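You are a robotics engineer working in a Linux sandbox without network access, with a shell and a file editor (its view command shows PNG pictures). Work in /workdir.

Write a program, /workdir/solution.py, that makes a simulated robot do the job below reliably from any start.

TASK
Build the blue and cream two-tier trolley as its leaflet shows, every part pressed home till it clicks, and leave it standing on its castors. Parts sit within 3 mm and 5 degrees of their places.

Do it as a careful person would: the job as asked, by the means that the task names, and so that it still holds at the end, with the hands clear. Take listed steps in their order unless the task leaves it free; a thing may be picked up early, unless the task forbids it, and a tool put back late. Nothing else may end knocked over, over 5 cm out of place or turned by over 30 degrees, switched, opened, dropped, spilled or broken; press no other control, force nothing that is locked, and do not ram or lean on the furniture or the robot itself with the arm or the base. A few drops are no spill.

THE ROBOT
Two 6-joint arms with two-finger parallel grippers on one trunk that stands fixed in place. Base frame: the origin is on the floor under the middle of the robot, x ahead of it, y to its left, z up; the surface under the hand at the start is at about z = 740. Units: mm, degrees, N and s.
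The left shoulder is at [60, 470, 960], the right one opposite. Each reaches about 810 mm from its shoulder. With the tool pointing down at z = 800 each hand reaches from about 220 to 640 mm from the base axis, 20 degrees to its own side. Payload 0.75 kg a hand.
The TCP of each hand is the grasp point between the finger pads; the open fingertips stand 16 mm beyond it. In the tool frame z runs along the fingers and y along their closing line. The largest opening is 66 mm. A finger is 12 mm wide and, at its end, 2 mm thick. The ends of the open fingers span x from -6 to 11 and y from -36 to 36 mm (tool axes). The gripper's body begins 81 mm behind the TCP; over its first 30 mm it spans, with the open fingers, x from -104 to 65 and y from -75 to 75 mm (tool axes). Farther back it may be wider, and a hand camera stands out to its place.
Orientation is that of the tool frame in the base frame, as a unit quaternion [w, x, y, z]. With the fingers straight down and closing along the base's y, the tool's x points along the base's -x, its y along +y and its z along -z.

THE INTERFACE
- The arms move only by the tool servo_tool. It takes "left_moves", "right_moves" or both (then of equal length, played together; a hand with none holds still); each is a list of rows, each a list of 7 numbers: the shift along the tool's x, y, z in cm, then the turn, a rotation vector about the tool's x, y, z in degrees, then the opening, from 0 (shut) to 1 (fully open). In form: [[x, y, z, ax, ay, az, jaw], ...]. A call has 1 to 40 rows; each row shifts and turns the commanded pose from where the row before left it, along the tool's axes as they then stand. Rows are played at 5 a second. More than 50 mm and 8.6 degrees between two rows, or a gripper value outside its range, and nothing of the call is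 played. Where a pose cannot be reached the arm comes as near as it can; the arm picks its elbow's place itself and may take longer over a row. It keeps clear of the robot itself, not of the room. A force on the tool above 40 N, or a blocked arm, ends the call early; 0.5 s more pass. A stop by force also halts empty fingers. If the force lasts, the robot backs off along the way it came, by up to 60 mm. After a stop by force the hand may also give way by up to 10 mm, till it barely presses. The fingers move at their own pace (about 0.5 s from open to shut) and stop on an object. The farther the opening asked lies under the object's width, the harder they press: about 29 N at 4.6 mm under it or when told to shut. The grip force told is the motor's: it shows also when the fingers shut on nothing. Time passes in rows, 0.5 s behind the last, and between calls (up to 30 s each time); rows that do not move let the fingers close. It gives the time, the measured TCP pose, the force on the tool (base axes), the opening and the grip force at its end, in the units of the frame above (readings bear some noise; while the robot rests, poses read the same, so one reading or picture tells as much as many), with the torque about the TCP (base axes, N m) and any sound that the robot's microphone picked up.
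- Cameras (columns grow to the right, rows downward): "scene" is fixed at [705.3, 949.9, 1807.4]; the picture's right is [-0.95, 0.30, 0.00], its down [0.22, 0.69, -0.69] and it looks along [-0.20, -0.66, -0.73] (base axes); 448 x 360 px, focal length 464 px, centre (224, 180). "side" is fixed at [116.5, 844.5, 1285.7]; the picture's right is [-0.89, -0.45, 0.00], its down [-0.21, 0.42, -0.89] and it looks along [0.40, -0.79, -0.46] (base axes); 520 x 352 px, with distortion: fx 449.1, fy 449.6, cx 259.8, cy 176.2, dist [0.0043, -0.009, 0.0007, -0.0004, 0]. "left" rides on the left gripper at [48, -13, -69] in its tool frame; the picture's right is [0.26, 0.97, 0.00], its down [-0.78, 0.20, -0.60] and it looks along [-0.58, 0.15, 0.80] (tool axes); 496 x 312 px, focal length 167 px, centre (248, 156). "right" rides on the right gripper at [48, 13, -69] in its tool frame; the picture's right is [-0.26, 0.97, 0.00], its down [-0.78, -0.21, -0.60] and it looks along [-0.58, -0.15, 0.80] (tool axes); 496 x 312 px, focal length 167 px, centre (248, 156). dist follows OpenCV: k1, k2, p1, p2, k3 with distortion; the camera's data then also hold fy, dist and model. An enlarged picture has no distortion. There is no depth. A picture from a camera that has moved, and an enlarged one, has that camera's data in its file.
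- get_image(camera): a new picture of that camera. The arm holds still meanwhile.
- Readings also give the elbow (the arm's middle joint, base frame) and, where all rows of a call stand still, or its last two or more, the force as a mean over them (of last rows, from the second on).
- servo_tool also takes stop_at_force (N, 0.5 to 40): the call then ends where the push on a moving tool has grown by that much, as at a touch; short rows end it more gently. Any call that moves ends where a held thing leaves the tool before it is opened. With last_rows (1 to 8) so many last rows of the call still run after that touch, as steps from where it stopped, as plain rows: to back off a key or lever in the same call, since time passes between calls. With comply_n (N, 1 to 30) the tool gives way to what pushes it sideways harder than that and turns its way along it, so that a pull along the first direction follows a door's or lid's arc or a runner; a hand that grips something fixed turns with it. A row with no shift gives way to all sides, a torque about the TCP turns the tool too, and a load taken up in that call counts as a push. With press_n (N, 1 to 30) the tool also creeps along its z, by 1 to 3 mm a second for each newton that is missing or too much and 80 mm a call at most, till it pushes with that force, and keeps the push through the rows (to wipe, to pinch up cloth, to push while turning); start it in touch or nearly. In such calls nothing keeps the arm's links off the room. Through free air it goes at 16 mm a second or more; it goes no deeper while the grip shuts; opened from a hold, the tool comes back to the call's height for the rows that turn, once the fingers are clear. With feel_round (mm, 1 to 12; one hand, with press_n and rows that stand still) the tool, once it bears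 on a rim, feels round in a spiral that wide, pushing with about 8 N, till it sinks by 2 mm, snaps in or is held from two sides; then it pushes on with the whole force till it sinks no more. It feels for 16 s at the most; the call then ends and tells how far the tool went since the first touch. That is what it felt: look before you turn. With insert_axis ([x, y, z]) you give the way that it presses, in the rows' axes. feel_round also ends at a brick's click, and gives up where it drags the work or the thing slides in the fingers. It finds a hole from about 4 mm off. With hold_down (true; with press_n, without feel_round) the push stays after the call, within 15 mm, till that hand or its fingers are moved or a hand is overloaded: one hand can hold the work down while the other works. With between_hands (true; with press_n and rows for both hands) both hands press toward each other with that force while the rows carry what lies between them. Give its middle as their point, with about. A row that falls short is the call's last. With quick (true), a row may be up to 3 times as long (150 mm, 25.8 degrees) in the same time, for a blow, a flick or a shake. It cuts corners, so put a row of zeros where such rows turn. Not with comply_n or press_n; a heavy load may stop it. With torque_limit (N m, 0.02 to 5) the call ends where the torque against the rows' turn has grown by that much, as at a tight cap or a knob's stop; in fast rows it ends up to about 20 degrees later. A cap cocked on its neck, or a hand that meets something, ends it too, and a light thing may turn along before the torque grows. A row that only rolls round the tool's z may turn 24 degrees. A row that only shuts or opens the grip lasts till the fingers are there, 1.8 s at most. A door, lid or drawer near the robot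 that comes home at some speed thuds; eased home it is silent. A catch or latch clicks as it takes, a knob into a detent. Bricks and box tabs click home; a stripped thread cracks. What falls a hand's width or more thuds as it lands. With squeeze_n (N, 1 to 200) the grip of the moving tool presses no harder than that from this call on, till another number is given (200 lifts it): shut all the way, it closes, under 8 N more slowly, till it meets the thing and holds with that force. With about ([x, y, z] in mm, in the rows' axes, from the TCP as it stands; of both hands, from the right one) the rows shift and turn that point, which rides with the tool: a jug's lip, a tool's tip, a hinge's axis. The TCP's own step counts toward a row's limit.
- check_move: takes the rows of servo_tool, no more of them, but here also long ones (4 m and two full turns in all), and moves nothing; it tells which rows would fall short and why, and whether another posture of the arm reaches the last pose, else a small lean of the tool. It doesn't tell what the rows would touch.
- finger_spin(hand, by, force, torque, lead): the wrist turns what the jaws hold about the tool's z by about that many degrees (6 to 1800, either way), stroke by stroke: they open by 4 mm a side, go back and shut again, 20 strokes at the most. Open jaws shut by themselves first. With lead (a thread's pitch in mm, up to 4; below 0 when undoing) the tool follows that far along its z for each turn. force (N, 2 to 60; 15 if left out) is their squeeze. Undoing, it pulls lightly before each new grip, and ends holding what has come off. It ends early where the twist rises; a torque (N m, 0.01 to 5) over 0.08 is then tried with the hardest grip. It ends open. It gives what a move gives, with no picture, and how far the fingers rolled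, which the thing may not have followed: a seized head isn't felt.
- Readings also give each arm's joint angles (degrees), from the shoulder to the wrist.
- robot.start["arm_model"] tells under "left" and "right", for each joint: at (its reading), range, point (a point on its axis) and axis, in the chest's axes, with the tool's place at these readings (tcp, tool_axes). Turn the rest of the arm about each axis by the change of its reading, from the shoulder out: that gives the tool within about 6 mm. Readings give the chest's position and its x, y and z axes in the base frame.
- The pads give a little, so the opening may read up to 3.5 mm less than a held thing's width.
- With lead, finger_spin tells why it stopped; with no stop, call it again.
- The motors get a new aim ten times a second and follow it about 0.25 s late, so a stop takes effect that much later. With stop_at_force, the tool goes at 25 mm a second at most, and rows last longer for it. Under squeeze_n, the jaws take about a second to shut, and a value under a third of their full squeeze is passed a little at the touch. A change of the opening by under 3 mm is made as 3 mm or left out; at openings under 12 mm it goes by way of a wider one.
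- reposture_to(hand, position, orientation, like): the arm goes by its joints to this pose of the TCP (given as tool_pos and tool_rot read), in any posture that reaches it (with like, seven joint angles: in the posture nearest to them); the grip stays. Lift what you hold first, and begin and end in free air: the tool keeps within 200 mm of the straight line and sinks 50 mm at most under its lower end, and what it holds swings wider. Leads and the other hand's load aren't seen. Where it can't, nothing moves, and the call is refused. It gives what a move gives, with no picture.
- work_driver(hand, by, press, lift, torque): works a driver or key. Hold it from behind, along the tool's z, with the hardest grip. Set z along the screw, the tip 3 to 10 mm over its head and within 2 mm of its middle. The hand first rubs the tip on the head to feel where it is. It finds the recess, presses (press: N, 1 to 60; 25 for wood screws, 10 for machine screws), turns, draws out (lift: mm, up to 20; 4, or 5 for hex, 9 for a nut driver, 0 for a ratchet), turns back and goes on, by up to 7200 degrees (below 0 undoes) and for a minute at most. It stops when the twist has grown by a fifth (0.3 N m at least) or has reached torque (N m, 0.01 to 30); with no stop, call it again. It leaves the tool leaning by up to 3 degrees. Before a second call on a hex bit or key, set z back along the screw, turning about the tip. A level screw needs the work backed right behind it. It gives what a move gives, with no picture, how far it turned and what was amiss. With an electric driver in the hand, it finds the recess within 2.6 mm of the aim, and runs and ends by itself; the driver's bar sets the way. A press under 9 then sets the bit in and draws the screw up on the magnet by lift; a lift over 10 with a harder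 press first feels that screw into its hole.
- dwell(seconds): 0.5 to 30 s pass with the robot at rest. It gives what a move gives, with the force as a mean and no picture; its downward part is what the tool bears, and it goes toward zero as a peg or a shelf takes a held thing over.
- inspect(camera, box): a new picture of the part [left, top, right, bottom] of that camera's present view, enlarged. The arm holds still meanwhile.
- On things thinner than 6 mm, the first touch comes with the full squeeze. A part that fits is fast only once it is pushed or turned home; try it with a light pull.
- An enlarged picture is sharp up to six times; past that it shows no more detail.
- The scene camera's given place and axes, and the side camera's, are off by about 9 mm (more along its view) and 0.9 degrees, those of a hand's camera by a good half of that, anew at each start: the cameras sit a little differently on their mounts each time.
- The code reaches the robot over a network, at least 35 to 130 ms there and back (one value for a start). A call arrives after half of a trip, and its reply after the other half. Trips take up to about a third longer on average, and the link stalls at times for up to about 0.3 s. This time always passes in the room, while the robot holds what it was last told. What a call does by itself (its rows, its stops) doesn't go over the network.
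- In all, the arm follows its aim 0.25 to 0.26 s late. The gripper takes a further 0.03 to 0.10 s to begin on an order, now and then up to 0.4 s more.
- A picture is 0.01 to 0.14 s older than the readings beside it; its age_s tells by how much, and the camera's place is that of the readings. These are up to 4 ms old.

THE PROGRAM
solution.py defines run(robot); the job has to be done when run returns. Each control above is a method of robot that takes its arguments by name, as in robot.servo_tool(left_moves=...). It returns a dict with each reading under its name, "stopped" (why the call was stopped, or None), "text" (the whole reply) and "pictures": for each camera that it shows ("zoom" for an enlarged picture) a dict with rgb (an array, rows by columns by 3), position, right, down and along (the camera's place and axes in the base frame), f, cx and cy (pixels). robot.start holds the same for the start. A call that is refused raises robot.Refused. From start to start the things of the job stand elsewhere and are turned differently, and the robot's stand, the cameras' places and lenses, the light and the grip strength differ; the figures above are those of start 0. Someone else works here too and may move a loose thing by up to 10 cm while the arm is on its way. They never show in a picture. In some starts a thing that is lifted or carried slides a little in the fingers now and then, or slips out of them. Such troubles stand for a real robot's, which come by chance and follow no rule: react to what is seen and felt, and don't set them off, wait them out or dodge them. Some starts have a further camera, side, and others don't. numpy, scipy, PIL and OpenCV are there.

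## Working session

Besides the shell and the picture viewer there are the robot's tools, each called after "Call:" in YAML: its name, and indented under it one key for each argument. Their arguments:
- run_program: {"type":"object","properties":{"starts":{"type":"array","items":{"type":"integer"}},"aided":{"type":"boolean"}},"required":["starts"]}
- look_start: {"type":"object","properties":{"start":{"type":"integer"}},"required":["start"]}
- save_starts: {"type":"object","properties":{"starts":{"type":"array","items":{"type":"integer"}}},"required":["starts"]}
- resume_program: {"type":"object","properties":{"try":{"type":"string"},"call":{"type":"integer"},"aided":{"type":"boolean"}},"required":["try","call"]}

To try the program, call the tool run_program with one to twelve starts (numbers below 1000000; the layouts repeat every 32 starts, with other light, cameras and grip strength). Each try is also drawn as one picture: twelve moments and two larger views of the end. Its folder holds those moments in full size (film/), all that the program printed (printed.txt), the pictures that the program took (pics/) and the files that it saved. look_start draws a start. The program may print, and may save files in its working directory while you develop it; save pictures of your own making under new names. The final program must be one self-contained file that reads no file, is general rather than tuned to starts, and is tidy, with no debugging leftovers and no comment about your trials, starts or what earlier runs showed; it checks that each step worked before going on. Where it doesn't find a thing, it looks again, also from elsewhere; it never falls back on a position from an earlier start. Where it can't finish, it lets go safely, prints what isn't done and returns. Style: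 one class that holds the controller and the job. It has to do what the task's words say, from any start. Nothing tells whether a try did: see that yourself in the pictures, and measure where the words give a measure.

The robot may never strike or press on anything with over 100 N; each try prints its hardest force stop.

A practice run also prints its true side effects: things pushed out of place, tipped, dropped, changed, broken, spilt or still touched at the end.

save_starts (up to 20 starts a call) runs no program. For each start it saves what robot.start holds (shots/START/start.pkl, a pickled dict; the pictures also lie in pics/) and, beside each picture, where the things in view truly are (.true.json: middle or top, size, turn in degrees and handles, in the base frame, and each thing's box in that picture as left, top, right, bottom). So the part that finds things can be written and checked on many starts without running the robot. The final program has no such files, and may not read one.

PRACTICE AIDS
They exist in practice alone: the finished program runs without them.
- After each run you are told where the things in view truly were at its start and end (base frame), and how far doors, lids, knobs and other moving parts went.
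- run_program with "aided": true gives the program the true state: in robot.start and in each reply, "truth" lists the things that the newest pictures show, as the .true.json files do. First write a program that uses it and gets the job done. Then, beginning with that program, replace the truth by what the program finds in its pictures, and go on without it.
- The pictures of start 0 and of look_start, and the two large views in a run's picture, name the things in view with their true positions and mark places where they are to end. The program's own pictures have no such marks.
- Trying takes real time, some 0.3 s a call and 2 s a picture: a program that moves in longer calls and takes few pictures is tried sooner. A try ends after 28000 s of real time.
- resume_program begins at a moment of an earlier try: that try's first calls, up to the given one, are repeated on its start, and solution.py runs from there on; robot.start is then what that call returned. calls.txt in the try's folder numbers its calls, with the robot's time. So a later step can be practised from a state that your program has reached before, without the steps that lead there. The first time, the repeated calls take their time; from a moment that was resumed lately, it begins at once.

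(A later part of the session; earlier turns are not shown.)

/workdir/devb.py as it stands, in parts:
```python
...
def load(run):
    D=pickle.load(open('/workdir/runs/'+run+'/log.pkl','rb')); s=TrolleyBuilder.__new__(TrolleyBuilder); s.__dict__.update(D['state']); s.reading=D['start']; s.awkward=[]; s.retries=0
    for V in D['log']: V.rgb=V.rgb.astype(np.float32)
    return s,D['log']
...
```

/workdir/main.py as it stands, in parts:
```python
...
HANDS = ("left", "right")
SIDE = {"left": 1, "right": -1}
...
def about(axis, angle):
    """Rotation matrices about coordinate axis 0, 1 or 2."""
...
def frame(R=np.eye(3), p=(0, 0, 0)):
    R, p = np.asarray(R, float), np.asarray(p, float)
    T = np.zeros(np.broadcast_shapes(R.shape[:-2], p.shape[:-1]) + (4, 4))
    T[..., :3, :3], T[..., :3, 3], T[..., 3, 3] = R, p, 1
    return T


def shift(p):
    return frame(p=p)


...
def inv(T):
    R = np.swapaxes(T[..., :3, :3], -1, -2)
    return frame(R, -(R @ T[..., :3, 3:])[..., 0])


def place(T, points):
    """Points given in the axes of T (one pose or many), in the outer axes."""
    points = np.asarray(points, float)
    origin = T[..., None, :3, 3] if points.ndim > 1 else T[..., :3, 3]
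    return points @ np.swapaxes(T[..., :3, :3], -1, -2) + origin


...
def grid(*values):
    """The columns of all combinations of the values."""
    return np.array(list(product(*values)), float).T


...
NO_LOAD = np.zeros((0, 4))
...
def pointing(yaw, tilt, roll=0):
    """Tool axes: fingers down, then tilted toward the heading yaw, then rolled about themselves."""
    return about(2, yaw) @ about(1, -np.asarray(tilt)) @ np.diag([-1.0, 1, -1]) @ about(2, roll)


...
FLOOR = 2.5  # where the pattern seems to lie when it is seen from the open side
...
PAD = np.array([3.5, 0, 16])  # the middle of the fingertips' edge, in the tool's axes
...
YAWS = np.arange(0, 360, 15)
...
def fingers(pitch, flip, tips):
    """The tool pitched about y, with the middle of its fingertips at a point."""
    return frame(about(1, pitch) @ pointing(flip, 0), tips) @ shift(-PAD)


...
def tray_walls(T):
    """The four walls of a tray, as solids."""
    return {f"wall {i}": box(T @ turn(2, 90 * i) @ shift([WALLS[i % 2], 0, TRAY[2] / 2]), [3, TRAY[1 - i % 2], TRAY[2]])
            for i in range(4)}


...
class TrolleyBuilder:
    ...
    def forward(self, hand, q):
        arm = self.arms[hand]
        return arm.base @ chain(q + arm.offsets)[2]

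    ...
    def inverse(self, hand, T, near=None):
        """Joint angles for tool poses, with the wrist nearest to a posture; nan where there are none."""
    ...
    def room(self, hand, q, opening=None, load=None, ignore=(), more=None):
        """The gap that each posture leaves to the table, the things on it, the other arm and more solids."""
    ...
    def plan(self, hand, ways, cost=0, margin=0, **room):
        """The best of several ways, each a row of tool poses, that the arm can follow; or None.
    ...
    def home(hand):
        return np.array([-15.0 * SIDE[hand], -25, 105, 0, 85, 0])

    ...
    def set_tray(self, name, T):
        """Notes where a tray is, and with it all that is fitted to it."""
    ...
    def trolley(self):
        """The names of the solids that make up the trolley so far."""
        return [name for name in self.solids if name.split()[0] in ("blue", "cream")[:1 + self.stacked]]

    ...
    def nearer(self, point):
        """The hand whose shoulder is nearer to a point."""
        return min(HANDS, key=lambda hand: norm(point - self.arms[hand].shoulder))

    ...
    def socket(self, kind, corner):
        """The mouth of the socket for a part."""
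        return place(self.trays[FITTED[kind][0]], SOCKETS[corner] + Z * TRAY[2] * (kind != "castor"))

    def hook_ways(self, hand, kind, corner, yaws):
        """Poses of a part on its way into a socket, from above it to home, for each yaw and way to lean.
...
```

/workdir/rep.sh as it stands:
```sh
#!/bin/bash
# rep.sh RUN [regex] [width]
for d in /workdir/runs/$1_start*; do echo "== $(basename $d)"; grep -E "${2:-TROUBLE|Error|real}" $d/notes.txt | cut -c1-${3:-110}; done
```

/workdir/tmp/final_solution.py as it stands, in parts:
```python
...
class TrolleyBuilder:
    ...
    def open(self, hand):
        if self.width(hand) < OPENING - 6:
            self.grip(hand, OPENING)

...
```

```bash
cd /workdir && ./rep.sh 074 "TROUBLE|press |slide" 200 | grep -n "TROUBLE\|start\|press" | head -80; cat devb.py
```

```text
1:== 074_start181
9:[1074 t1480 v186] press 40.0 90.0 18.76 [-45.58  30.7   68.48   2.12  41.29  82.09]
10:[1080 t1489 v186] press 20.0 90.0 10.81 [33.69 23.25 73.96  0.25 63.41 81.61]
11:[1149 t1582 v196] press 30.0 270.0 16.0 [ 27.95  23.64  67.86  -6.72  59.24 -82.09]
12:[1226 t1684 v206] press 40.0 90.0 38.17 [-35.83  36.42  50.17  -6.9   53.58  96.02]
13:[1292 t1774 v216] press 0.0 270.0 2.85 [35.92 16.02 73.96 -2.36 90.49  4.63]
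14:[1357 t1864 v226] press 20.0 90.0 12.29 [-49.5   21.08  68.3   -0.73  71.04  81.  ]
15:== 074_start183
16:[512 t734 v101] TROUBLE the load slipped out of the left hand
25:[1075 t1565 v199] press 10.0 270.0 10.69 [-40.98  28.21  63.93   0.62  79.01 -90.41]
26:[1083 t1578 v199] press 20.0 270.0 13.26 [ 44.68  28.1   65.71   4.14  67.08 -83.74]
27:[1156 t1682 v209] press 30.0 90.0 17.46 [33.38 24.71 65.77  9.39 60.4  83.61]
28:[1223 t1778 v219] press 30.0 270.0 14.56 [-30.06  19.87  73.63  -5.42  58.18 -77.58]
29:[1288 t1869 v229] press 10.0 270.0 7.21 [ 49.57  15.27  75.37   1.28  81.6  -58.99]
30:[1354 t1964 v239] press 0.0 270.0 2.75 [-43.68  14.31  76.34   0.45  90.49   6.91]
31:== 074_start184
33:[820 t1127 v146] TROUBLE the tube isn't where it was in the fingers
37:[1004 t1370 v181] TROUBLE the trolley has rolled away
43:[1330 t1813 v240] press 30.0 270.0 14.95 [-40.33  25.91  72.96   2.86  53.03 -89.51]
44:[1333 t1819 v240] press 30.0 270.0 14.71 [ 41.66  24.52  74.77   0.23  49.11 -88.44]
45:[1439 t1958 v257] press 40.0 90.0 18.73 [29.94 23.45 72.09 10.48 43.72 75.22]
46:[1504 t2044 v267] press 40.0 270.0 18.92 [-30.19  25.95  68.41  -6.02  48.23 -75.53]
47:[1565 t2135 v277] TROUBLE the trolley has rolled away
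48:[1719 t2339 v308] press 10.0 270.0 12.11 [ 44.19  20.76  67.22  -2.98  81.26 -66.06]
49:[1879 t2512 v350] TROUBLE no further cap is to be found Traceback (most recent call last):
50:[2166 t2869 v423] TROUBLE no further cap is to be found Traceback (most recent call last):
51:[2246 t2964 v444] TROUBLE the fingers met something
52:[2461 t3198 v506] TROUBLE no further cap is to be found Traceback (most recent call last):
53:[2748 t3557 v579] TROUBLE no further cap is to be found Traceback (most recent call last):
54:[2872 t3713 v610] TROUBLE the fingers met something
55:[2952 t3812 v631] TROUBLE the fingers met something
56:== 074_start185
63:[939 t1393 v168] press 20.0 90.0 11.24 [-43.86  24.56  71.6    0.39  63.23  87.4 ]
64:[947 t1406 v168] press 20.0 270.0 11.48 [ 44.91  25.32  70.52  -2.56  67.11 -82.99]
65:[1017 t1505 v178] press 30.0 90.0 14.7 [32.84 21.23 71.56  3.38 60.3  83.16]
66:[1134 t1669 v196] press 0.0 90.0 6.11 [47.1  19.95 67.98 -0.43 94.92 -1.38]
67:[1204 t1769 v206] press 0.0 90.0 4.31 [-45.59  19.32  68.76  -0.85  91.27   6.01]
68:== 074_start186
74:[850 t1203 v153] TROUBLE the tube slipped or met something
79:[1105 t1552 v201] press 30.0 270.0 14.8 [-38.85  26.12  72.37   1.06  51.13 -89.54]
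80:[1108 t1558 v201] press 30.0 270.0 15.5 [ 41.48  28.99  67.79  -1.43  52.54 -83.99]
81:[1173 t1649 v211] press 40.0 270.0 20.99 [ 30.82  28.01  64.94   7.52  46.97 -98.29]
82:[1243 t1743 v221] press 40.0 270.0 20.46 [-28.6   27.84  65.14  -8.15  47.7  -75.54]
83:[1314 t1839 v231] press 20.0 270.0 10.9 [ 44.53  14.64  78.54  -2.21  66.21 -80.91]
84:[1383 t1932 v241] press 10.0 270.0 7.56 [-38.9   17.75  71.95  -1.55  80.62 -69.76]
85:== 074_start187
92:[1075 t1552 v187] TROUBLE the tubes' tops can't be reached
93:[1175 t1691 v207] press 40.0 270.0 19.8 [-38.32  33.32  64.71   0.24  45.86 -89.02]
94:[1180 t1700 v207] press 30.0 270.0 17.7 [ 34.52  31.51  63.44   4.53  55.55 -93.96]
95:[1253 t1800 v217] press 40.0 90.0 29.35 [ 29.28  33.5   55.64  -6.24  51.71 104.49]
96:[1323 t1894 v227] TROUBLE a place to press can't be reached
97:[1396 t1978 v248] TROUBLE a place to press can't be reached
98:[1467 t2062 v269] TROUBLE a place to press can't be reached
99:[1538 t2145 v290] TROUBLE a place to press can't be reached
100:[1609 t2228 v311] TROUBLE a place to press can't be reached
101:[1681 t2313 v332] TROUBLE a place to press can't be reached
102:[1752 t2394 v353] TROUBLE a place to press can't be reached
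103:== 074_start188
112:[1164 t1619 v206] press 30.0 270.0 14.88 [-52.35  23.93  76.26  -1.8   51.41 -82.64]
113:[1172 t1632 v206] press 0.0 90.0 3.06 [39.46 20.27 75.74  4.34 83.54 -9.82]
114:[1241 t1725 v216] press 10.0 270.0 7.86 [ 30.14  18.08  71.21   2.45  80.47 -78.99]
115:[1310 t1819 v226] press 30.0 90.0 17.33 [-46.35  25.08  65.83   6.86  60.45  80.21]
116:[1380 t1914 v236] press 0.0 270.0 2.31 [40.94  0.9  93.93  4.34 84.72 -8.33]
117:[1447 t2008 v246] press 10.0 270.0 7.91 [-57.32  18.08  71.87  -0.52  82.11 -69.55]
118:== 074_start189
124:[940 t1334 v161] TROUBLE the tube isn't where it was in the fingers
129:[1205 t1706 v209] press 20.0 90.0 14.54 [-44.92  29.95  62.79  -0.99  68.26  81.81]
130:[1213 t1719 v209] press 20.0 270.0 11.02 [ 41.26  22.3   75.32  -0.05  63.47 -88.58]
131:[1288 t1822 v222] press 30.0 90.0 14.81 [29.31 20.99 71.88  6.73 58.8  77.32]
132:[1357 t1918 v232] press 40.0 270.0 18.59 [-33.95  20.85  76.16  -7.96  44.12 -84.42]
133:[1426 t2013 v242] press 0.0 270.0 3.75 [41.67 18.25 70.5   0.46 92.33 -8.33]
134:[1494 t2107 v252] press 10.0 90.0 7.28 [-52.14  15.26  75.46   2.36  81.8   54.6 ]
import sys,pickle,time,traceback,os
from main import *
np.set_printoptions(precision=2,suppress=True,linewidth=190)
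class Spy:
    def __init__(s,robot): s._r=robot; s.start=robot.start; s.Refused=robot.Refused; s.calls=[]; s.truth=None; s.n=0
    def __getattr__(s,n):
        def f(**k):
            s.n+=1
            try: r=getattr(s._r,n)(**k)
            except s.Refused as e: s.n-=1; s.owner.note('REFUSED',n,e,np.array(k.get('like',0))); raise
            if r.get('pictures'): s.truth=r.get('truth')
            if r.get('stopped'): s.owner.note('STOPPED',n,r['stopped'])
            ex=[l for l in r['text'].split('\n') if n not in('get_image','inspect') and not l.startswith(('left','right','chest','t:','truth','stops so far'))]
            if ex: s.owner.note('TEXT',ex)
            return r
        return f
class Dev(TrolleyBuilder):
    def __init__(s,robot):
        spy=Spy(robot); spy.owner=s; s.views=[]; s.plays=[]; s.tag=''; s.out=open('notes.txt','w'); s.t0=time.time()
        if robot.start['t']>0: spy.start=pickle.load(open('/workdir/shots/0/start.pkl','rb'))
        super().__init__(spy); s.reading=spy.start=robot.start
    def note(s,*a):
        if a[0]=='TROUBLE' and not isinstance(a[1],RuntimeError): a=(*a,traceback.format_exc())
        print('[%d t%.0f v%d]'%(s.robot.n,s.reading['t'],len(s.views)),*[round(float(x),2) if isinstance(x,(float,np.floating)) else x for x in a],file=s.out,flush=True)
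    def picture(s,*a,**k):
        V=super().picture(*a,**k); V.truth=s.robot.truth; V.tag=next(n for n in[f.name for f in traceback.extract_stack()[-2::-1]] if n not in('look','look_round','<genexpr>')); V.n=s.robot.n; V.solids=dict(s.solids); s.views.append(V)
        if len(s.views)>75: W=s.views[-75]; W.rgb=np.clip(W.rgb+.5,0,255).astype(np.uint8); [vars(W).pop(k,0) for k in('evidence','covered','edges')]
        return V
    def play(s,commands,**k):
        pre={h:(s.joints(h),s.arms[h].command) for h in commands}; r=super().play(commands,**k)
        for h in commands: s.plays.append((s.robot.n,sys._getframe(2).f_code.co_name+'/'+sys._getframe(3).f_code.co_name,h,*pre[h],np.array(commands[h]),s.joints(h),s.arms[h].sense.copy()))
        return r
    def state(s): return {k:v for k,v in s.__dict__.items() if k not in('robot','reading','views','out','t0','tag','plays')}
    def save(s):
        pickle.dump(dict(log=[Record(**{**{k:v for k,v in vars(V).items() if k not in('evidence','covered','edges')},'rgb':np.clip(V.rgb+.5,0,255).astype(np.uint8)}) for V in s.views],plays=s.plays,state=s.state(),start=s.robot.start),open('log.pkl','wb'))
        s.note('real %.0f s cpu %.0f s'%(time.time()-s.t0,time.process_time()))
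    def mark(s,name): s.note('MARK',name,s.snaps)
def go(robot,job,cls=Dev):
    s=cls(robot)
    try: job(s)
    except Exception: s.note(traceback.format_exc()); print(traceback.format_exc()[-600:])
    finally: s.save()
def castor_truth(L,near):
    c=min((t for t in L if t['name']=='blue castor'),key=lambda t:norm(np.array(t['centre'])-near)); p=np.array(c['centre'])
    sw=min((t for t in L if 'swivel' in t['name']),key=lambda t:norm(np.array(t['pivot'])-p)); wh=[t for t in L if t['name']==sw['name'].replace('swivel','wheel')][0]
    z=unit(sw['axis']); d=np.array(wh['pivot'])-p; z=z*np.sign(z@d); x=unit(np.cross(wh['axis'],z)); x=x*np.sign(x@d)
    R=np.c_[x,np.cross(z,x),z]; return frame(R,(p-9*z+wh['pivot']-R@[8.5,0,36.3])/2)
def load(run):
    D=pickle.load(open('/workdir/runs/'+run+'/log.pkl','rb')); s=TrolleyBuilder.__new__(TrolleyBuilder); s.__dict__.update(D['state']); s.reading=D['start']; s.awkward=[]; s.retries=0
    for V in D['log']: V.rgb=V.rgb.astype(np.float32)
    return s,D['log']
def overlay(V,T,kind,edges=True):
    im=np.clip(255*(np.clip(V.rgb,0,255)/255)**.6,0,255).astype(np.uint8).copy()
    if edges and hasattr(V,'edges'):
        for u,v in V.edges: cv2.circle(im,(int(u),int(v)),1,(0,255,0),-1)
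    for T in (T if isinstance(T,list) else [T]):
        for piece in SHAPES[kind]:
            hull=cv2.convexHull(np.round((np.clip(project(V,place(T,piece)),-4000,4000)-.5)*8).astype(np.int32)); cv2.polylines(im,[hull],True,(255,0,0),1,cv2.LINE_AA,shift=3)
    return im
def resume(s,run,n):
    import glob
    keep=dict(s.solids)
    s.__dict__.update(pickle.load(open(glob.glob('/workdir/runs/%s/state_*_%d.pkl'%(run,n))[0],'rb'))); s.robot.n=n
    for k,v in keep.items(): s.solids.setdefault(k,v)
class Butter(Dev):
    "opens the fingers over the trays, to practise the recovery"
    todo={('castor',1):'blue',('castor',3):'cream',('tube',2):'blue',('cap',3):'cream',('cap',1):'cream'}
    def insert(s,hand,kind,corner,*a):
        s.todo=dict(s.todo); tray=s.todo.pop((kind,corner),None)
        if tray:
            rng=np.random.default_rng(int(s.reading['t']*1000)); s.park(OTHER[hand])
            for _ in range(20):
                p=place(s.trays[tray],rng.uniform(-1,1,3)*[125,65,0]); p[2]=s.ground(tray)+rng.uniform(45,90)
                R=rot(rng.normal(size=3)*15)@about(2,YAWS)
                way=s.plan(hand,(frame(R,p)@inv(s.arms[hand].inside))[:,None])
                if way and way.cost<60: break
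            if way:
                s.carry(hand,way.q[0]); s.note('DROP',kind,tray,p); s.grip(hand,55); s.call('dwell',seconds=1); s.grip(hand,0); raise RuntimeError('dropped for practice')
        return super().insert(hand,kind,corner,*a)
class Skew(Dev):
    "believes a castor to be tilted about its axle, to practise unjam"
    sign=1
    def watch(s,hand):
        r=super().watch(hand); arm=s.arms[hand]
        if arm.hold=='hood':
            s.sign=-s.sign; a=s.sign*(7+len(s.fitted['castor'])); arm.inside=arm.inside@turn(1,a); s.note('SKEW',a)
        return r
    def turn_over(s): raise KeyboardInterrupt
def part(s):
    try: s.build()
    except KeyboardInterrupt: pass
class Hider(Dev):
    "hides a cap under the trolley, and lays a tube close to it, to practise uncover"
    done=()
    def put(s,name,holds,target):
        hand=s.nearer(s.parts[name].point); way=s.best_grasp(name,holds,hand); s.take(name,way)
        keep=s.spots; s.spots=keep[norm(keep-target)<25]
        try: s.lay_down(way.hand,way.hand)
        finally: s.spots=keep
        s.note('HIDDEN',s.relays[-1]); s.forget(list(s.parts)[-1] if False else min(s.parts,key=lambda n:norm(s.parts[n].point-s.relays[-1]))); s.relays.clear()
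    def fit_cap(s,corner):
        if 'cap' not in s.done and len(s.fitted['cap'])==2:
            s.done+=('cap',); rng=np.random.default_rng(int(s.reading['t']*1000))
            s.roll_to(shift([0,-330,0])@s.site)
            target=s.site[:3,3]*[1,1,0]+[rng.uniform(-55,55) if rng.random()<.7 else 115,rng.uniform(-90,130),TABLE]
            s.put(s.find('cap','right'),['cap','lump'],target)
        super().fit_cap(corner)
    def fit_tube(s,corner):
        if 'tube' not in s.done and len(s.fitted['tube'])==3 and int(s.reading['t']*10)%2:
            s.done+=('tube',); raise LookupError('for practice')
        super().fit_tube(corner)
class Thumb(Dev):
    "gives caps no push in the fingers, to practise pressing them from above"
    def push(s,goals,point,forces):
        if forces==PUSHES['cap']: forces=(3,)
        return super().push(goals,point,forces)
```

```bash
cd /workdir && cat > tmp/pr.py <<'E'
from devb import *
for run in ['074_start187','074_start181','074_start186','074_start188']:
    s,L=load(run)
    C=s.trays['cream']; print(run,C[:3,3],s.site[:3,3])
    s.joints=lambda h: s.home(h)
    def tryit(hand,point,mt,more):
        yaw, tilt, roll = grid(range(0, 360, 20), range(0, mt+1, 10), (0, 90, 180, 270))
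        poses = frame(pointing(yaw, tilt, roll), point) @ shift(-PAD)
        way = s.plan(hand, shift(np.outer([60, 10], Z)) @ poses[:, None], tilt / 3 + 10 * (roll % 180 == 0), 3, opening=0, ignore=s.trolley(),more=more)
        if not way: return None
        g=s.room(hand,s.inverse(hand,poses[way.index][None],way.q[-1]),0,NO_LOAD,s.trolley(),tray_walls(s.trays['cream']))
        return (tilt[way.index],roll[way.index],round(way.cost,1),g.round(1))
    for dx in (0,20,40):
        s.set_tray('cream',shift(X*dx)@C)
        for hand in HANDS:
            p=place(s.trays["cream"], [90 * SIDE[hand], 0, FLOOR + 2])
            print(' tray',dx,hand,tryit(hand,p,40,None),tryit(hand,p,70,tray_walls(s.trays['cream'])))
        for c in (3,1):
            m=s.socket('cap',c); hand=s.nearer(m)
            print(' cap',dx,c,m.round(),tryit(hand,m+Z*15,40,None),tryit(hand,m+Z*15,70,tray_walls(s.trays['cream'])))
E
./py tmp/pr.py
```

```text
074_start187 [558.26 -31.58 958.1 ] [560.  -30.  775.1]
 tray 0 left (np.float64(40.0), np.float64(270.0), np.float64(19.0), array([-5.5])) (np.float64(40.0), np.float64(90.0), np.float64(32.1), array([-3.8]))
 tray 0 right (np.float64(30.0), np.float64(270.0), np.float64(16.8), array([11.5])) (np.float64(30.0), np.float64(270.0), np.float64(16.9), array([11.5]))
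 cap 0 3 [ 642. -169.  992.] (np.float64(40.0), np.float64(90.0), np.float64(30.5), array([13.8])) (np.float64(50.0), np.float64(270.0), np.float64(23.2), array([13.5]))
 cap 0 1 [634. 111. 992.] None (np.float64(50.0), np.float64(270.0), np.float64(26.2), array([13.5]))
 tray 20 left (np.float64(40.0), np.float64(270.0), np.float64(21.8), array([-5.5])) (np.float64(40.0), np.float64(270.0), np.float64(36.4), array([-5.5]))
 tray 20 right (np.float64(40.0), np.float64(90.0), np.float64(18.9), array([-6.3])) (np.float64(30.0), np.float64(270.0), np.float64(21.8), array([11.5]))
 cap 20 3 [ 662. -169.  992.] None (np.float64(50.0), np.float64(270.0), np.float64(25.0), array([13.5]))
 cap 20 1 [654. 111. 992.] None (np.float64(50.0), np.float64(90.0), np.float64(34.1), array([13.5]))
 tray 40 left (np.float64(40.0), np.float64(90.0), np.float64(28.8), array([-6.])) (np.float64(50.0), np.float64(180.0), np.float64(40.2), array([0.9]))
 tray 40 right (np.float64(40.0), np.float64(90.0), np.float64(19.7), array([-6.3])) (np.float64(40.0), np.float64(270.0), np.float64(26.9), array([-2.2]))
 cap 40 3 [ 682. -169.  992.] None (np.float64(50.0), np.float64(90.0), np.float64(31.6), array([13.5]))
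 cap 40 1 [674. 111. 992.] None (np.float64(60.0), np.float64(270.0), np.float64(32.5), array([13.3]))
074_start181 [488.43 -75.59 958.1 ] [510.  -75.  775.1]
 tray 0 left (np.float64(40.0), np.float64(90.0), np.float64(18.7), array([-5.6])) (np.float64(30.0), np.float64(270.0), np.float64(21.8), array([10.5]))
 tray 0 right (np.float64(10.0), np.float64(90.0), np.float64(9.2), array([24.9])) (np.float64(10.0), np.float64(90.0), np.float64(9.2), array([24.9]))
 cap 0 3 [ 567. -216.  992.] (np.float64(30.0), np.float64(90.0), np.float64(14.7), array([14.1])) (np.float64(30.0), np.float64(90.0), np.float64(14.7), array([14.1]))
 cap 0 1 [569.  64. 992.] (np.float64(40.0), np.float64(270.0), np.float64(27.9), array([13.8])) (np.float64(50.0), np.float64(90.0), np.float64(24.2), array([13.5]))
 tray 20 left (np.float64(40.0), np.float64(90.0), np.float64(18.9), array([-5.6])) (np.float64(30.0), np.float64(270.0), np.float64(29.9), array([10.5]))
 tray 20 right (np.float64(20.0), np.float64(90.0), np.float64(10.8), array([18.8])) (np.float64(20.0), np.float64(90.0), np.float64(10.8), array([18.8]))
 cap 20 3 [ 587. -216.  992.] (np.float64(30.0), np.float64(270.0), np.float64(16.6), array([14.1])) (np.float64(30.0), np.float64(270.0), np.float64(16.6), array([14.1]))
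 cap 20 1 [589.  64. 992.] (np.float64(40.0), np.float64(90.0), np.float64(40.8), array([13.8])) (np.float64(50.0), np.float64(270.0), np.float64(23.9), array([13.5]))
 tray 40 left (np.float64(40.0), np.float64(90.0), np.float64(21.0), array([-5.6])) (np.float64(40.0), np.float64(90.0), np.float64(35.3), array([-3.2]))
 tray 40 right (np.float64(20.0), np.float64(90.0), np.float64(11.4), array([18.8])) (np.float64(20.0), np.float64(90.0), np.float64(11.4), array([18.8]))
 cap 40 3 [ 607. -216.  992.] (np.float64(40.0), np.float64(270.0), np.float64(18.5), array([13.8])) (np.float64(40.0), np.float64(270.0), np.float64(18.5), array([13.8]))
 cap 40 1 [609.  64. 992.] None (np.float64(50.0), np.float64(270.0), np.float64(28.3), array([13.5]))
074_start186 [503.3   18.59 958.1 ] [505.   10.  775.1]
 tray 0 left (np.float64(20.0), np.float64(90.0), np.float64(14.5), array([20.7])) (np.float64(20.0), np.float64(90.0), np.float64(14.5), array([20.7]))
 tray 0 right (np.float64(30.0), np.float64(270.0), np.float64(15.1), array([11.5])) (np.float64(30.0), np.float64(270.0), np.float64(15.2), array([11.5]))
 cap 0 3 [ 580. -123.  992.] (np.float64(40.0), np.float64(90.0), np.float64(20.0), array([13.8])) (np.float64(40.0), np.float64(90.0), np.float64(20.0), array([13.8]))
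 cap 0 1 [585. 157. 992.] (np.float64(40.0), np.float64(270.0), np.float64(18.6), array([13.8])) (np.float64(40.0), np.float64(270.0), np.float64(18.6), array([13.8]))
 tray 20 left (np.float64(30.0), np.float64(270.0), np.float64(14.7), array([10.8])) (np.float64(30.0), np.float64(270.0), np.float64(14.9), array([10.8]))
 tray 20 right (np.float64(30.0), np.float64(270.0), np.float64(16.7), array([11.5])) (np.float64(30.0), np.float64(270.0), np.float64(16.8), array([11.5]))
 cap 20 3 [ 600. -123.  992.] (np.float64(40.0), np.float64(270.0), np.float64(24.4), array([13.8])) (np.float64(50.0), np.float64(270.0), np.float64(23.9), array([13.5]))
 cap 20 1 [605. 157. 992.] (np.float64(40.0), np.float64(270.0), np.float64(21.0), array([13.8])) (np.float64(40.0), np.float64(270.0), np.float64(21.0), array([13.8]))
 tray 40 left (np.float64(30.0), np.float64(270.0), np.float64(15.8), array([10.8])) (np.float64(30.0), np.float64(90.0), np.float64(15.9), array([11.5]))
 tray 40 right (np.float64(40.0), np.float64(270.0), np.float64(18.3), array([-5.9])) (np.float64(30.0), np.float64(270.0), np.float64(21.2), array([11.5]))
 cap 40 3 [ 620. -123.  992.] (np.float64(40.0), np.float64(270.0), np.float64(34.4), array([13.8])) (np.float64(50.0), np.float64(90.0), np.float64(23.5), array([13.5]))
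 cap 40 1 [625. 157. 992.] (np.float64(40.0), np.float64(270.0), np.float64(27.1), array([13.8])) (np.float64(50.0), np.float64(270.0), np.float64(23.4), array([13.5]))
074_start188 [394.13 -80.96 958.1 ] [410.  -85.  775.1]
 tray 0 left (np.float64(20.0), np.float64(270.0), np.float64(13.1), array([15.7])) (np.float64(20.0), np.float64(270.0), np.float64(13.2), array([15.7]))
 tray 0 right (np.float64(0.0), np.float64(270.0), np.float64(3.0), array([30.])) (np.float64(0.0), np.float64(270.0), np.float64(3.0), array([30.]))
 cap 0 3 [ 477. -219.  992.] (np.float64(10.0), np.float64(270.0), np.float64(7.9), array([14.6])) (np.float64(10.0), np.float64(270.0), np.float64(7.9), array([14.6]))
 cap 0 1 [470.  61. 992.] (np.float64(30.0), np.float64(90.0), np.float64(15.9), array([14.1])) (np.float64(30.0), np.float64(90.0), np.float64(16.0), array([14.1]))
 tray 20 left (np.float64(30.0), np.float64(270.0), np.float64(14.9), array([5.8])) (np.float64(30.0), np.float64(90.0), np.float64(15.5), array([6.6]))
 tray 20 right (np.float64(0.0), np.float64(270.0), np.float64(3.2), array([30.])) (np.float64(0.0), np.float64(270.0), np.float64(3.2), array([30.]))
 cap 20 3 [ 497. -219.  992.] (np.float64(20.0), np.float64(270.0), np.float64(10.4), array([14.3])) (np.float64(20.0), np.float64(270.0), np.float64(10.4), array([14.3]))
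 cap 20 1 [490.  61. 992.] (np.float64(30.0), np.float64(90.0), np.float64(18.4), array([14.1])) (np.float64(30.0), np.float64(90.0), np.float64(18.4), array([14.1]))
 tray 40 left (np.float64(30.0), np.float64(270.0), np.float64(15.0), array([5.8])) (np.float64(30.0), np.float64(270.0), np.float64(15.8), array([5.8]))
 tray 40 right (np.float64(0.0), np.float64(270.0), np.float64(4.6), array([30.])) (np.float64(0.0), np.float64(270.0), np.float64(4.6), array([30.]))
 cap 40 3 [ 517. -219.  992.] (np.float64(20.0), np.float64(270.0), np.float64(10.6), array([14.3])) (np.float64(20.0), np.float64(270.0), np.float64(10.6), array([14.3]))
 cap 40 1 [510.  61. 992.] (np.float64(40.0), np.float64(90.0), np.float64(18.7), array([13.8])) (np.float64(40.0), np.float64(90.0), np.float64(18.7), array([13.8]))
```

```bash
cd /workdir && grep -n "^\[8[345][0-9] " runs/074_start186/notes.txt | cut -c1-260; cat tmp/pl.py; ./py tmp/pl.py 074_start186 845 851
```

```text
195:[830 t1174 v149] last look tube 0.85 0.82 26.69 [-10.58  52.08  69.29   7.97  28.39 -11.51]
196:[833 t1180 v149] took tube [10.8]
197:[833 t1180 v149] lift [7, 6, 7]
198:[834 t1182 v149] insert tube 1 6 11.18 [-15.98  54.94  60.86 -65.45  64.6  -74.96]
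199:[839 t1190 v150] tray blue 137 [511.03   5.24 777.58] [-0. -0.  1.] 90.43
200:[842 t1192 v151] slide 0 [-0.  1. -0.]
201:[849 t1200 v153] watch tube 3 0.46 [ 2.23 -0.   -0.12] [-0. -0. -0.]
202:[850 t1203 v153] TROUBLE the tube slipped or met something
203:[855 t1209 v154] slide 0 [-0.  0. -0.]
import sys
from devb import *
run,a,b=sys.argv[1],int(sys.argv[2]),int(sys.argv[3])
D=pickle.load(open('runs/'+run+'/log.pkl','rb')); s,L=load(run)
for n,tag,h,q0,c0,cs,q1,sense in D['plays']:
    if a<=n<=b:
        exp=q0+(cs[-1]-command_for(q1,sense))-(c0-command_for(q0,sense)) if c0 is not None else q0
        T=s.forward(h,q1)
        print(n,tag,h[0],len(cs),'tip',place(T,PAD).round(1),'q',q1.round(1),'resid',(cs[-1]-command_for(q1,sense)).round(2))
850 glide/settle l 8 tip [575.3 147.7 885.3] q [-14.2  47.4  79.8 -88.6  63.  -34.2] resid [ 0.12  0.03  0.12 -0.22 -0.28  0.4 ]
851 glide/let_go r 2 tip [ 323.1 -399.6 1099.8] q [ 15.2 -25.  105.    0.1  84.8  -0.1] resid [-0.2   0.03 -0.01 -0.1   0.18  0.1 ]
```

```bash
cd /workdir && ./py - <<'E'
from devb import *
run='074_start186'
D=pickle.load(open('runs/'+run+'/log.pkl','rb')); s,L=load(run)
for n,tag,h,q0,c0,cs,q1,sense in D['plays']:
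    if n==850:
        print(q0,c0); print(cs)
        T=s.forward(h,q1); print(T)
        for c in cs: print(s.forward(h,c)[:3,3])
print(s.arms['left'].offsets)
V=L[152]; print(V.tube, V.was)
E
sed -n 846,853p runs/074_start186/calls.txt | cut -c1-300; grep -n "^def allowed" -A12 src/10_math.py; grep -n "^def unchain" -A28 src/10_math.py
```

```text
[-14.37  46.18  80.72 -87.29  63.42 -38.9 ] [-14.47  44.31  80.5  -87.81  63.39 -38.53]
[[-14.03  44.31  79.64 -87.81  63.25 -38.01]
 [-13.98  44.94  79.5  -88.21  63.17 -36.88]
 [-13.98  44.94  79.5  -88.21  63.17 -36.88]
 [-13.92  45.58  79.36 -88.6   63.1  -35.76]
 [-13.92  45.58  79.36 -88.6   63.1  -35.76]
 [-13.87  46.23  79.19 -88.99  63.04 -34.64]
 [-13.87  46.23  79.19 -88.99  63.04 -34.64]
 [-13.81  46.88  79.01 -89.38  62.98 -33.54]]
[[ -0.35  -0.93   0.14 574.26]
 [ -0.3   -0.04  -0.95 163.96]
 [  0.89  -0.38  -0.26 886.35]
 [  0.     0.     0.     1.  ]]
[576.77 164.27 916.45]
[577.95 164.68 911.77]
[577.95 164.68 911.77]
[579.13 165.08 907.08]
[579.13 165.08 907.08]
[580.3  165.49 902.39]
[580.3  165.49 902.39]
[581.47 165.89 897.7 ]
[ 0.6  -0.04  0.28 -2.13  0.3   1.75]
[[  0.03  -0.95  -0.31 586.64]
 [  0.98  -0.04   0.21 143.46]
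 [ -0.21  -0.31   0.93 835.35]
 [  0.     0.     0.     1.  ]] [[  0.03  -0.95  -0.31 587.3 ]
 [  0.98  -0.04   0.21 144.01]
 [ -0.21  -0.31   0.93 833.28]
 [  0.     0.     0.     1.  ]]
846 1197.0 s reposture_to
847 1198.0 s dwell
848 1198.1 s inspect
849 1200.5 s reposture_to
850 1202.7 s servo_tool
851 1203.8 s servo_tool
852 1206.0 s servo_tool
853 1208.1 s reposture_to
174:def allowed(q):
175-    return ((q > JOINT_RANGE[:, 0]) & (q < JOINT_RANGE[:, 1])).all(-1)
176-
177-
178-def strain(q):
179-    """A cost for postures near full stretch, near a joint's end or with a straight wrist."""
180-    ends = np.minimum(q - JOINT_RANGE[:, 0], JOINT_RANGE[:, 1] - q)
181-    bend = np.abs(q[..., 4])
182-    cost = 30 * (np.clip(1 - ends / [20, 20, 36, 20, 20, 20], 0, 1) ** 2).sum(-1) + 40 * np.clip(2 - bend / 18, 0, 2) ** 2
183-    return np.where(allowed(q) & (bend > 13), cost + 0.08 * np.abs(q[..., 3]), np.inf)
184-
185-
186-def weight_torque(q):
155:def unchain(T, flip):
156-    """Joint angles for tool poses T (nan out of reach); flip is the sign of the wrist's bend."""
157-    R = T[..., :3, :3]
158-    wrist = T[..., :3, 3] - HAND * R[..., 2]
159-    upper, far = norm(UPPER_ARM), norm(wrist)
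160-    crank = np.degrees(np.arctan2(UPPER_ARM[0], UPPER_ARM[2]))
161-    with np.errstate(invalid="ignore"):
162-        bend = np.arccos((far ** 2 - upper ** 2 - FOREARM ** 2) / (2 * upper * FOREARM))
163-        rise = np.arccos((far ** 2 + upper ** 2 - FOREARM ** 2) / (2 * upper * far))
164-    q1 = heading(wrist)
165-    q2 = np.degrees(np.arctan2(norm(wrist[..., :2]), wrist[..., 2]) - rise) - crank
166-    q3 = np.degrees(bend) + crank
167-    M = np.swapaxes(about(2, q1) @ about(1, q2 + q3), -1, -2) @ R
168-    q4 = heading(flip * M[..., :2, 2])
169-    q5 = np.degrees(np.arctan2(flip * norm(M[..., :2, 2]), M[..., 2, 2]))
170-    q6 = np.degrees(np.arctan2(flip * M[..., 2, 1], -flip * M[..., 2, 0]))
171-    return np.stack([q1, q2, q3, q4, q5, q6], -1)
172-
173-
174-def allowed(q):
175-    return ((q > JOINT_RANGE[:, 0]) & (q < JOINT_RANGE[:, 1])).all(-1)
176-
177-
178-def strain(q):
179-    """A cost for postures near full stretch, near a joint's end or with a straight wrist."""
180-    ends = np.minimum(q - JOINT_RANGE[:, 0], JOINT_RANGE[:, 1] - q)
181-    bend = np.abs(q[..., 4])
182-    cost = 30 * (np.clip(1 - ends / [20, 20, 36, 20, 20, 20], 0, 1) ** 2).sum(-1) + 40 * np.clip(2 - bend / 18, 0, 2) ** 2
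183-    return np.where(allowed(q) & (bend > 13), cost + 0.08 * np.abs(q[..., 3]), np.inf)
```

```bash
cd /workdir && sed -n 195,222p runs/074_start186/notes.txt | cut -c1-260; grep -n "slipped or met" -B6 -A6 runs/072_start158/notes.txt | cut -c1-220; sed -n 325,356p src/30_parts.py
```

```text
[830 t1174 v149] last look tube 0.85 0.82 26.69 [-10.58  52.08  69.29   7.97  28.39 -11.51]
[833 t1180 v149] took tube [10.8]
[833 t1180 v149] lift [7, 6, 7]
[834 t1182 v149] insert tube 1 6 11.18 [-15.98  54.94  60.86 -65.45  64.6  -74.96]
[839 t1190 v150] tray blue 137 [511.03   5.24 777.58] [-0. -0.  1.] 90.43
[842 t1192 v151] slide 0 [-0.  1. -0.]
[849 t1200 v153] watch tube 3 0.46 [ 2.23 -0.   -0.12] [-0. -0. -0.]
[850 t1203 v153] TROUBLE the tube slipped or met something
[855 t1209 v154] slide 0 [-0.  0. -0.]
[862 t1217 v156] watch tube 3 0.42 [ 2.58 -2.   -1.53] [ 0.  1. -0.]
[862 t1217 v156] lay [503.  300.  746.2] 60.0 58.71 [-13.88  47.34  82.03 -30.57  63.94 123.07]
[872 t1237 v157] tray blue 129 [511.04   5.39 777.57] [-0. -0.  1.] 90.44
[876 t1243 v158] tray cream 123 [ 502.77 -368.44  742.5 ] [ 0. -0.  1.] 59.05
[906 t1275 v166] tube 0.72 [506.  294.  746.2] 60
[919 t1291 v170] tray blue 136 [511.3    5.04 777.97] [-0.01  0.    1.  ] 90.4
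[928 t1301 v173] tube fit 0.78 0.35 [506.24 294.83 746.33] [ 3.24 -5.17  0.13] 0.02
[928 t1301 v173] grasps [506.24 294.83 746.33] left [('left', 'tube', 104)]
[932 t1305 v174] last look tube 0.6 0.4 104.0 [-14.1   47.94  80.82 -29.71  64.22 -57.32]
[939 t1316 v174] took tube [10.8]
[939 t1316 v174] lift [0, 0, 0]
[940 t1318 v174] insert tube 1 6 14.37 [-15.91  54.59  60.9  -63.82  64.39 104.12]
[941 t1319 v174] REFUSED reposture_to it found no way there; nothing moved [  14.38   29.87    0.     73.26   77.23   64.21 -120.16]
[947 t1328 v175] tray blue 137 [510.71   5.73 777.73] [-0. -0.  1.] 90.48
[950 t1330 v176] slide 0 [ 0.  0. -0.]
[957 t1338 v178] watch tube 3 0.44 [ 2.93  0.5  -0.02] [154.66  -0.    92.09]
[957 t1338 v178] insert tube 1 18 14.35 [-15.87  54.18  61.54 -64.47  64.48 104.62]
[961 t1342 v179] tray blue 135 [510.87   5.19 777.74] [-0. -0.  1.] 90.46
[964 t1345 v180] slide 0 [-0. -1. -0.]
200-[862 t1222 v152] took tube [10.9]
201-[862 t1222 v152] lift [7, 6, 7]
202-[863 t1225 v152] insert tube 1 7 12.49 [-19.35  48.03  75.07 -75.69  48.61 -68.87]
203-[868 t1233 v153] tray blue 102 [510.56  -6.98 777.46] [-0.01 -0.    1.  ] 86.89
204-[871 t1235 v154] slide 0 [-0. -1.  0.]
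205-[878 t1244 v156] watch tube 3 0.42 [ 1.76  0.5  -0.96] [-0.   -0.96 -0.  ]
206:[879 t1247 v156] TROUBLE the tube slipped or met something
207-[884 t1253 v157] slide 0 [ 0.  0. -0.]
208-[891 t1262 v159] watch tube 3 0.43 [-1.6  -0.5  -0.85] [ 0.  -0.5 -0. ]
209-[891 t1262 v159] lay [499.  310.  746.2] -60.0 74.34 [ -26.11   51.4    72.66   18.66   80.07 -149.93]
210-[902 t1282 v160] tray blue 114 [510.94  -6.54 777.76] [-0.01  0.    1.  ] 86.88
211-[906 t1288 v161] tray cream 107 [ 678.04 -373.5   742.01] [ 0. -0.  1.] 27.81
212-[935 t1320 v169] tube 0.83 [502.  312.  746.2] -60
HOLDS = {  # the opening for each hold, and the widths that it may read
    "wheel": (36, 17, 38), "disc": (44, 17, 40), "stem": (24, 9, 16), "hood": (50, 27.4, 32.6),
    "fitted castor": (50, 19.5, 25), "cap": (27, 14.5, 19.5), "lump": (33, 9, 28), "tube": (26, 5.5, 14),
    "wall": (24, 0.7, 5)}
GENTLE = {"disc": 9, "lump": 9}  # the squeeze for holds from which a part might shoot out
KINDS = {"wheel": "castor", "disc": "castor", "stem": "castor", "hood": "castor", "cap": "cap", "lump": "cap", "tube": "tube"}
LOADS = {  # spheres (x, y, z, radius) that cover what a hand carries
    "wheel": [[0, 0, 0, 39]], "disc": [[-9, 0, 12, 29]], "castor": [[5, 0, 28, 28]],
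    "cap": [[0, 0, 12, 14]], "lump": [[0, 0, 9, 15]],
    "tube": [[0, 0, z, 11] for z in range(6, 180, 14)],
    "wall": grid(np.linspace(-136, 136, 9), np.linspace(-75, 75, 5), [17], [27]).T}
LYING = {"castor": (25, -31, -15), "cap": (22, 25, 0), "tube": (95, 10, -35)}  # half length; a grip's pitch and place
DROPS = np.array([0, 4, 8, 16, 32])  # from how high a part may be let go
SEAT = {"castor": 15, "cap": 9, "tube": 16}
ENTERED = {"castor": 6.5, "cap": 4.5, "tube": 4.5}  # the depth that shows a peg to be in its socket
FIRM_HOOK = np.array([  # a peg's way into a socket: ahead, up, its lean, and the force
    [-4, 9, 16, 0], [-4, 4, 16, 0], [-4, 1, 16, 1], [-4, -0.5, 16, 3], [-1, -1, 16, 4], [2, -1.5, 16, 4],
    [5, -2, 16, 4], [7, -2, 16, 4], [7, -2.5, 12, 4], [6, -3, 8, 4], [5, -4, 4, 4], [4, -5, 0, 4], [3, -7, 0, 4]])
LIGHT_HOOK = np.array([  # the same for a trolley that rolls away
    [-3, 10, 24, 0], [-3, 6, 24, 0], [-3, 3, 24, 0], [-3, 0.5, 24, 0], [-2, -1, 24, 0], [0, -1.5, 24, 0],
    [2, -2, 24, 0], [3, -2, 24, 0], [3, -3, 19, 0], [3, -4, 14, 0], [2.5, -5, 9, 0], [2, -6, 4, 0], [1.5, -8, 0, 0]])
CAP_HOOK = np.array([
    [-3, 10, 22, 0], [-3, 6, 22, 0], [-3, 3, 22, 0], [-3, 0.5, 22, 1], [-2, -1, 22, 2], [0, -1.5, 22, 2.5], [2, -2, 22, 2.5],
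    [3, -2, 22, 2.5], [3, -3, 17, 2.5], [3, -4, 12, 2.5], [3, -5, 8, 2.5], [3, -6, 4, 2.5], [3, -8, 0, 2.5]])
TRAY_LANDING = np.array([[1.5, -6.5, 3, 0], [1, -7, 2, 0], [0.5, -7.5, 1, 0], [0, -8, 0, 0], [0, -11, 0, 0]])
TUBE_TOP = TRAY[2] - SEAT["tube"] + TUBE_LENGTH  # above the blue tray's underside
STOREY = TUBE_TOP - 15
FITTED = {  # the tray that takes each kind of part, and the height and size of a box round the fitted part
    "castor": ("blue", -18, [44, 44, 35]), "tube": ("blue", 105, [16, 16, 182]), "cap": ("cream", 40, [18, 18, 13])}
HOOKS = {"castor": FIRM_HOOK, "tube": LIGHT_HOOK, "cap": CAP_HOOK}
PUSHES = {"castor": (9, 16, 22, 27), "tube": (9, 14, 18, 22), "cap": (9, 13), "head": (9, 13, 17), "tray": (9, 14, 18, 22)}
YAWS = np.arange(0, 360, 15)
```

```bash
cd /workdir && ./py - <<'E'
from devb import *
run='074_start186'
D=pickle.load(open('runs/'+run+'/log.pkl','rb')); s,L=load(run)
for i in range(148,157):
    V=L[i]; print(i,V.n,V.tag,V.hand,V.fingers[0][0][:3,3],V.fingers[0][1], getattr(V,'tube',np.eye(4))[:3,3])
V=L[152]; inside=inv(V.fingers[0][0])@V.tube; print(inside)
s.stacked=False
s.trays['blue']=frame(about(2,90.43),[511.03,5.24,775.1])
w=s.hook_ways('left','tube',1,YAWS)[6]
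print(w[0],w[1]); P=w@inv(inside); print(P[0],P[1])
print(s.inverse('left',P[[0,1,8,11,-1]],np.array([-14.37,46.18,80.72,-87.29,63.42,-38.9])))
E
```

```text
148 830 take left [652.96 374.12 815.76] 25.7 [0. 0. 0.]
149 839 sight_tray right [568.3  163.36 889.18] 10.8 [0. 0. 0.]
150 842 watch right [568.1  163.26 889.48] 10.8 [586.64 143.46 835.35]
151 845 watch right [567.99 163.16 889.88] 10.8 [586.64 143.46 835.35]
152 848 watch right [567.8  163.06 890.18] 10.8 [586.64 143.46 835.35]
153 855 watch right [576.44 164.68 927.2 ] 10.8 [599.12 144.9  876.54]
154 858 watch right [576.73 164.69 928.4 ] 10.8 [599.12 144.9  876.54]
155 861 watch right [576.92 164.7  928.91] 10.8 [599.12 144.9  876.54]
156 872 sight_tray left [488.2   33.45 918.51] 25.7 [0. 0. 0.]
[[ -0.49   0.     0.87 -49.5 ]
 [  0.     1.    -0.    -0.15]
 [ -0.87   0.    -0.49  36.  ]
 [  0.     0.     0.     1.  ]]
[[  0.04  -0.94  -0.35 592.13]
 [  0.98  -0.04   0.21 144.57]
 [ -0.21  -0.35   0.91 849.1 ]
 [  0.     0.     0.     1.  ]] [[  0.04  -0.94  -0.35 592.13]
 [  0.98  -0.04   0.21 144.57]
 [ -0.21  -0.35   0.91 819.1 ]
 [  0.     0.     0.     1.  ]]
[[ -0.32  -0.94   0.14 571.13]
 [ -0.3   -0.04  -0.95 164.15]
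 [  0.9   -0.35  -0.27 903.15]
 [  0.     0.     0.     1.  ]] [[ -0.32  -0.94   0.14 571.13]
 [ -0.3   -0.04  -0.95 164.15]
 [  0.9   -0.35  -0.27 873.15]
 [  0.     0.     0.     1.  ]]
[[-14.2   44.94  80.61 -87.29  63.11 -38.06]
 [-14.19  48.58  80.23 -88.91  63.13 -34.42]
 [-13.97  49.25  81.79 -89.88  63.35 -31.94]
 [-15.11  50.54  71.34 -74.61  62.01 -58.59]
 [-15.92  54.93  61.11 -65.57  64.58 -74.65]]
```

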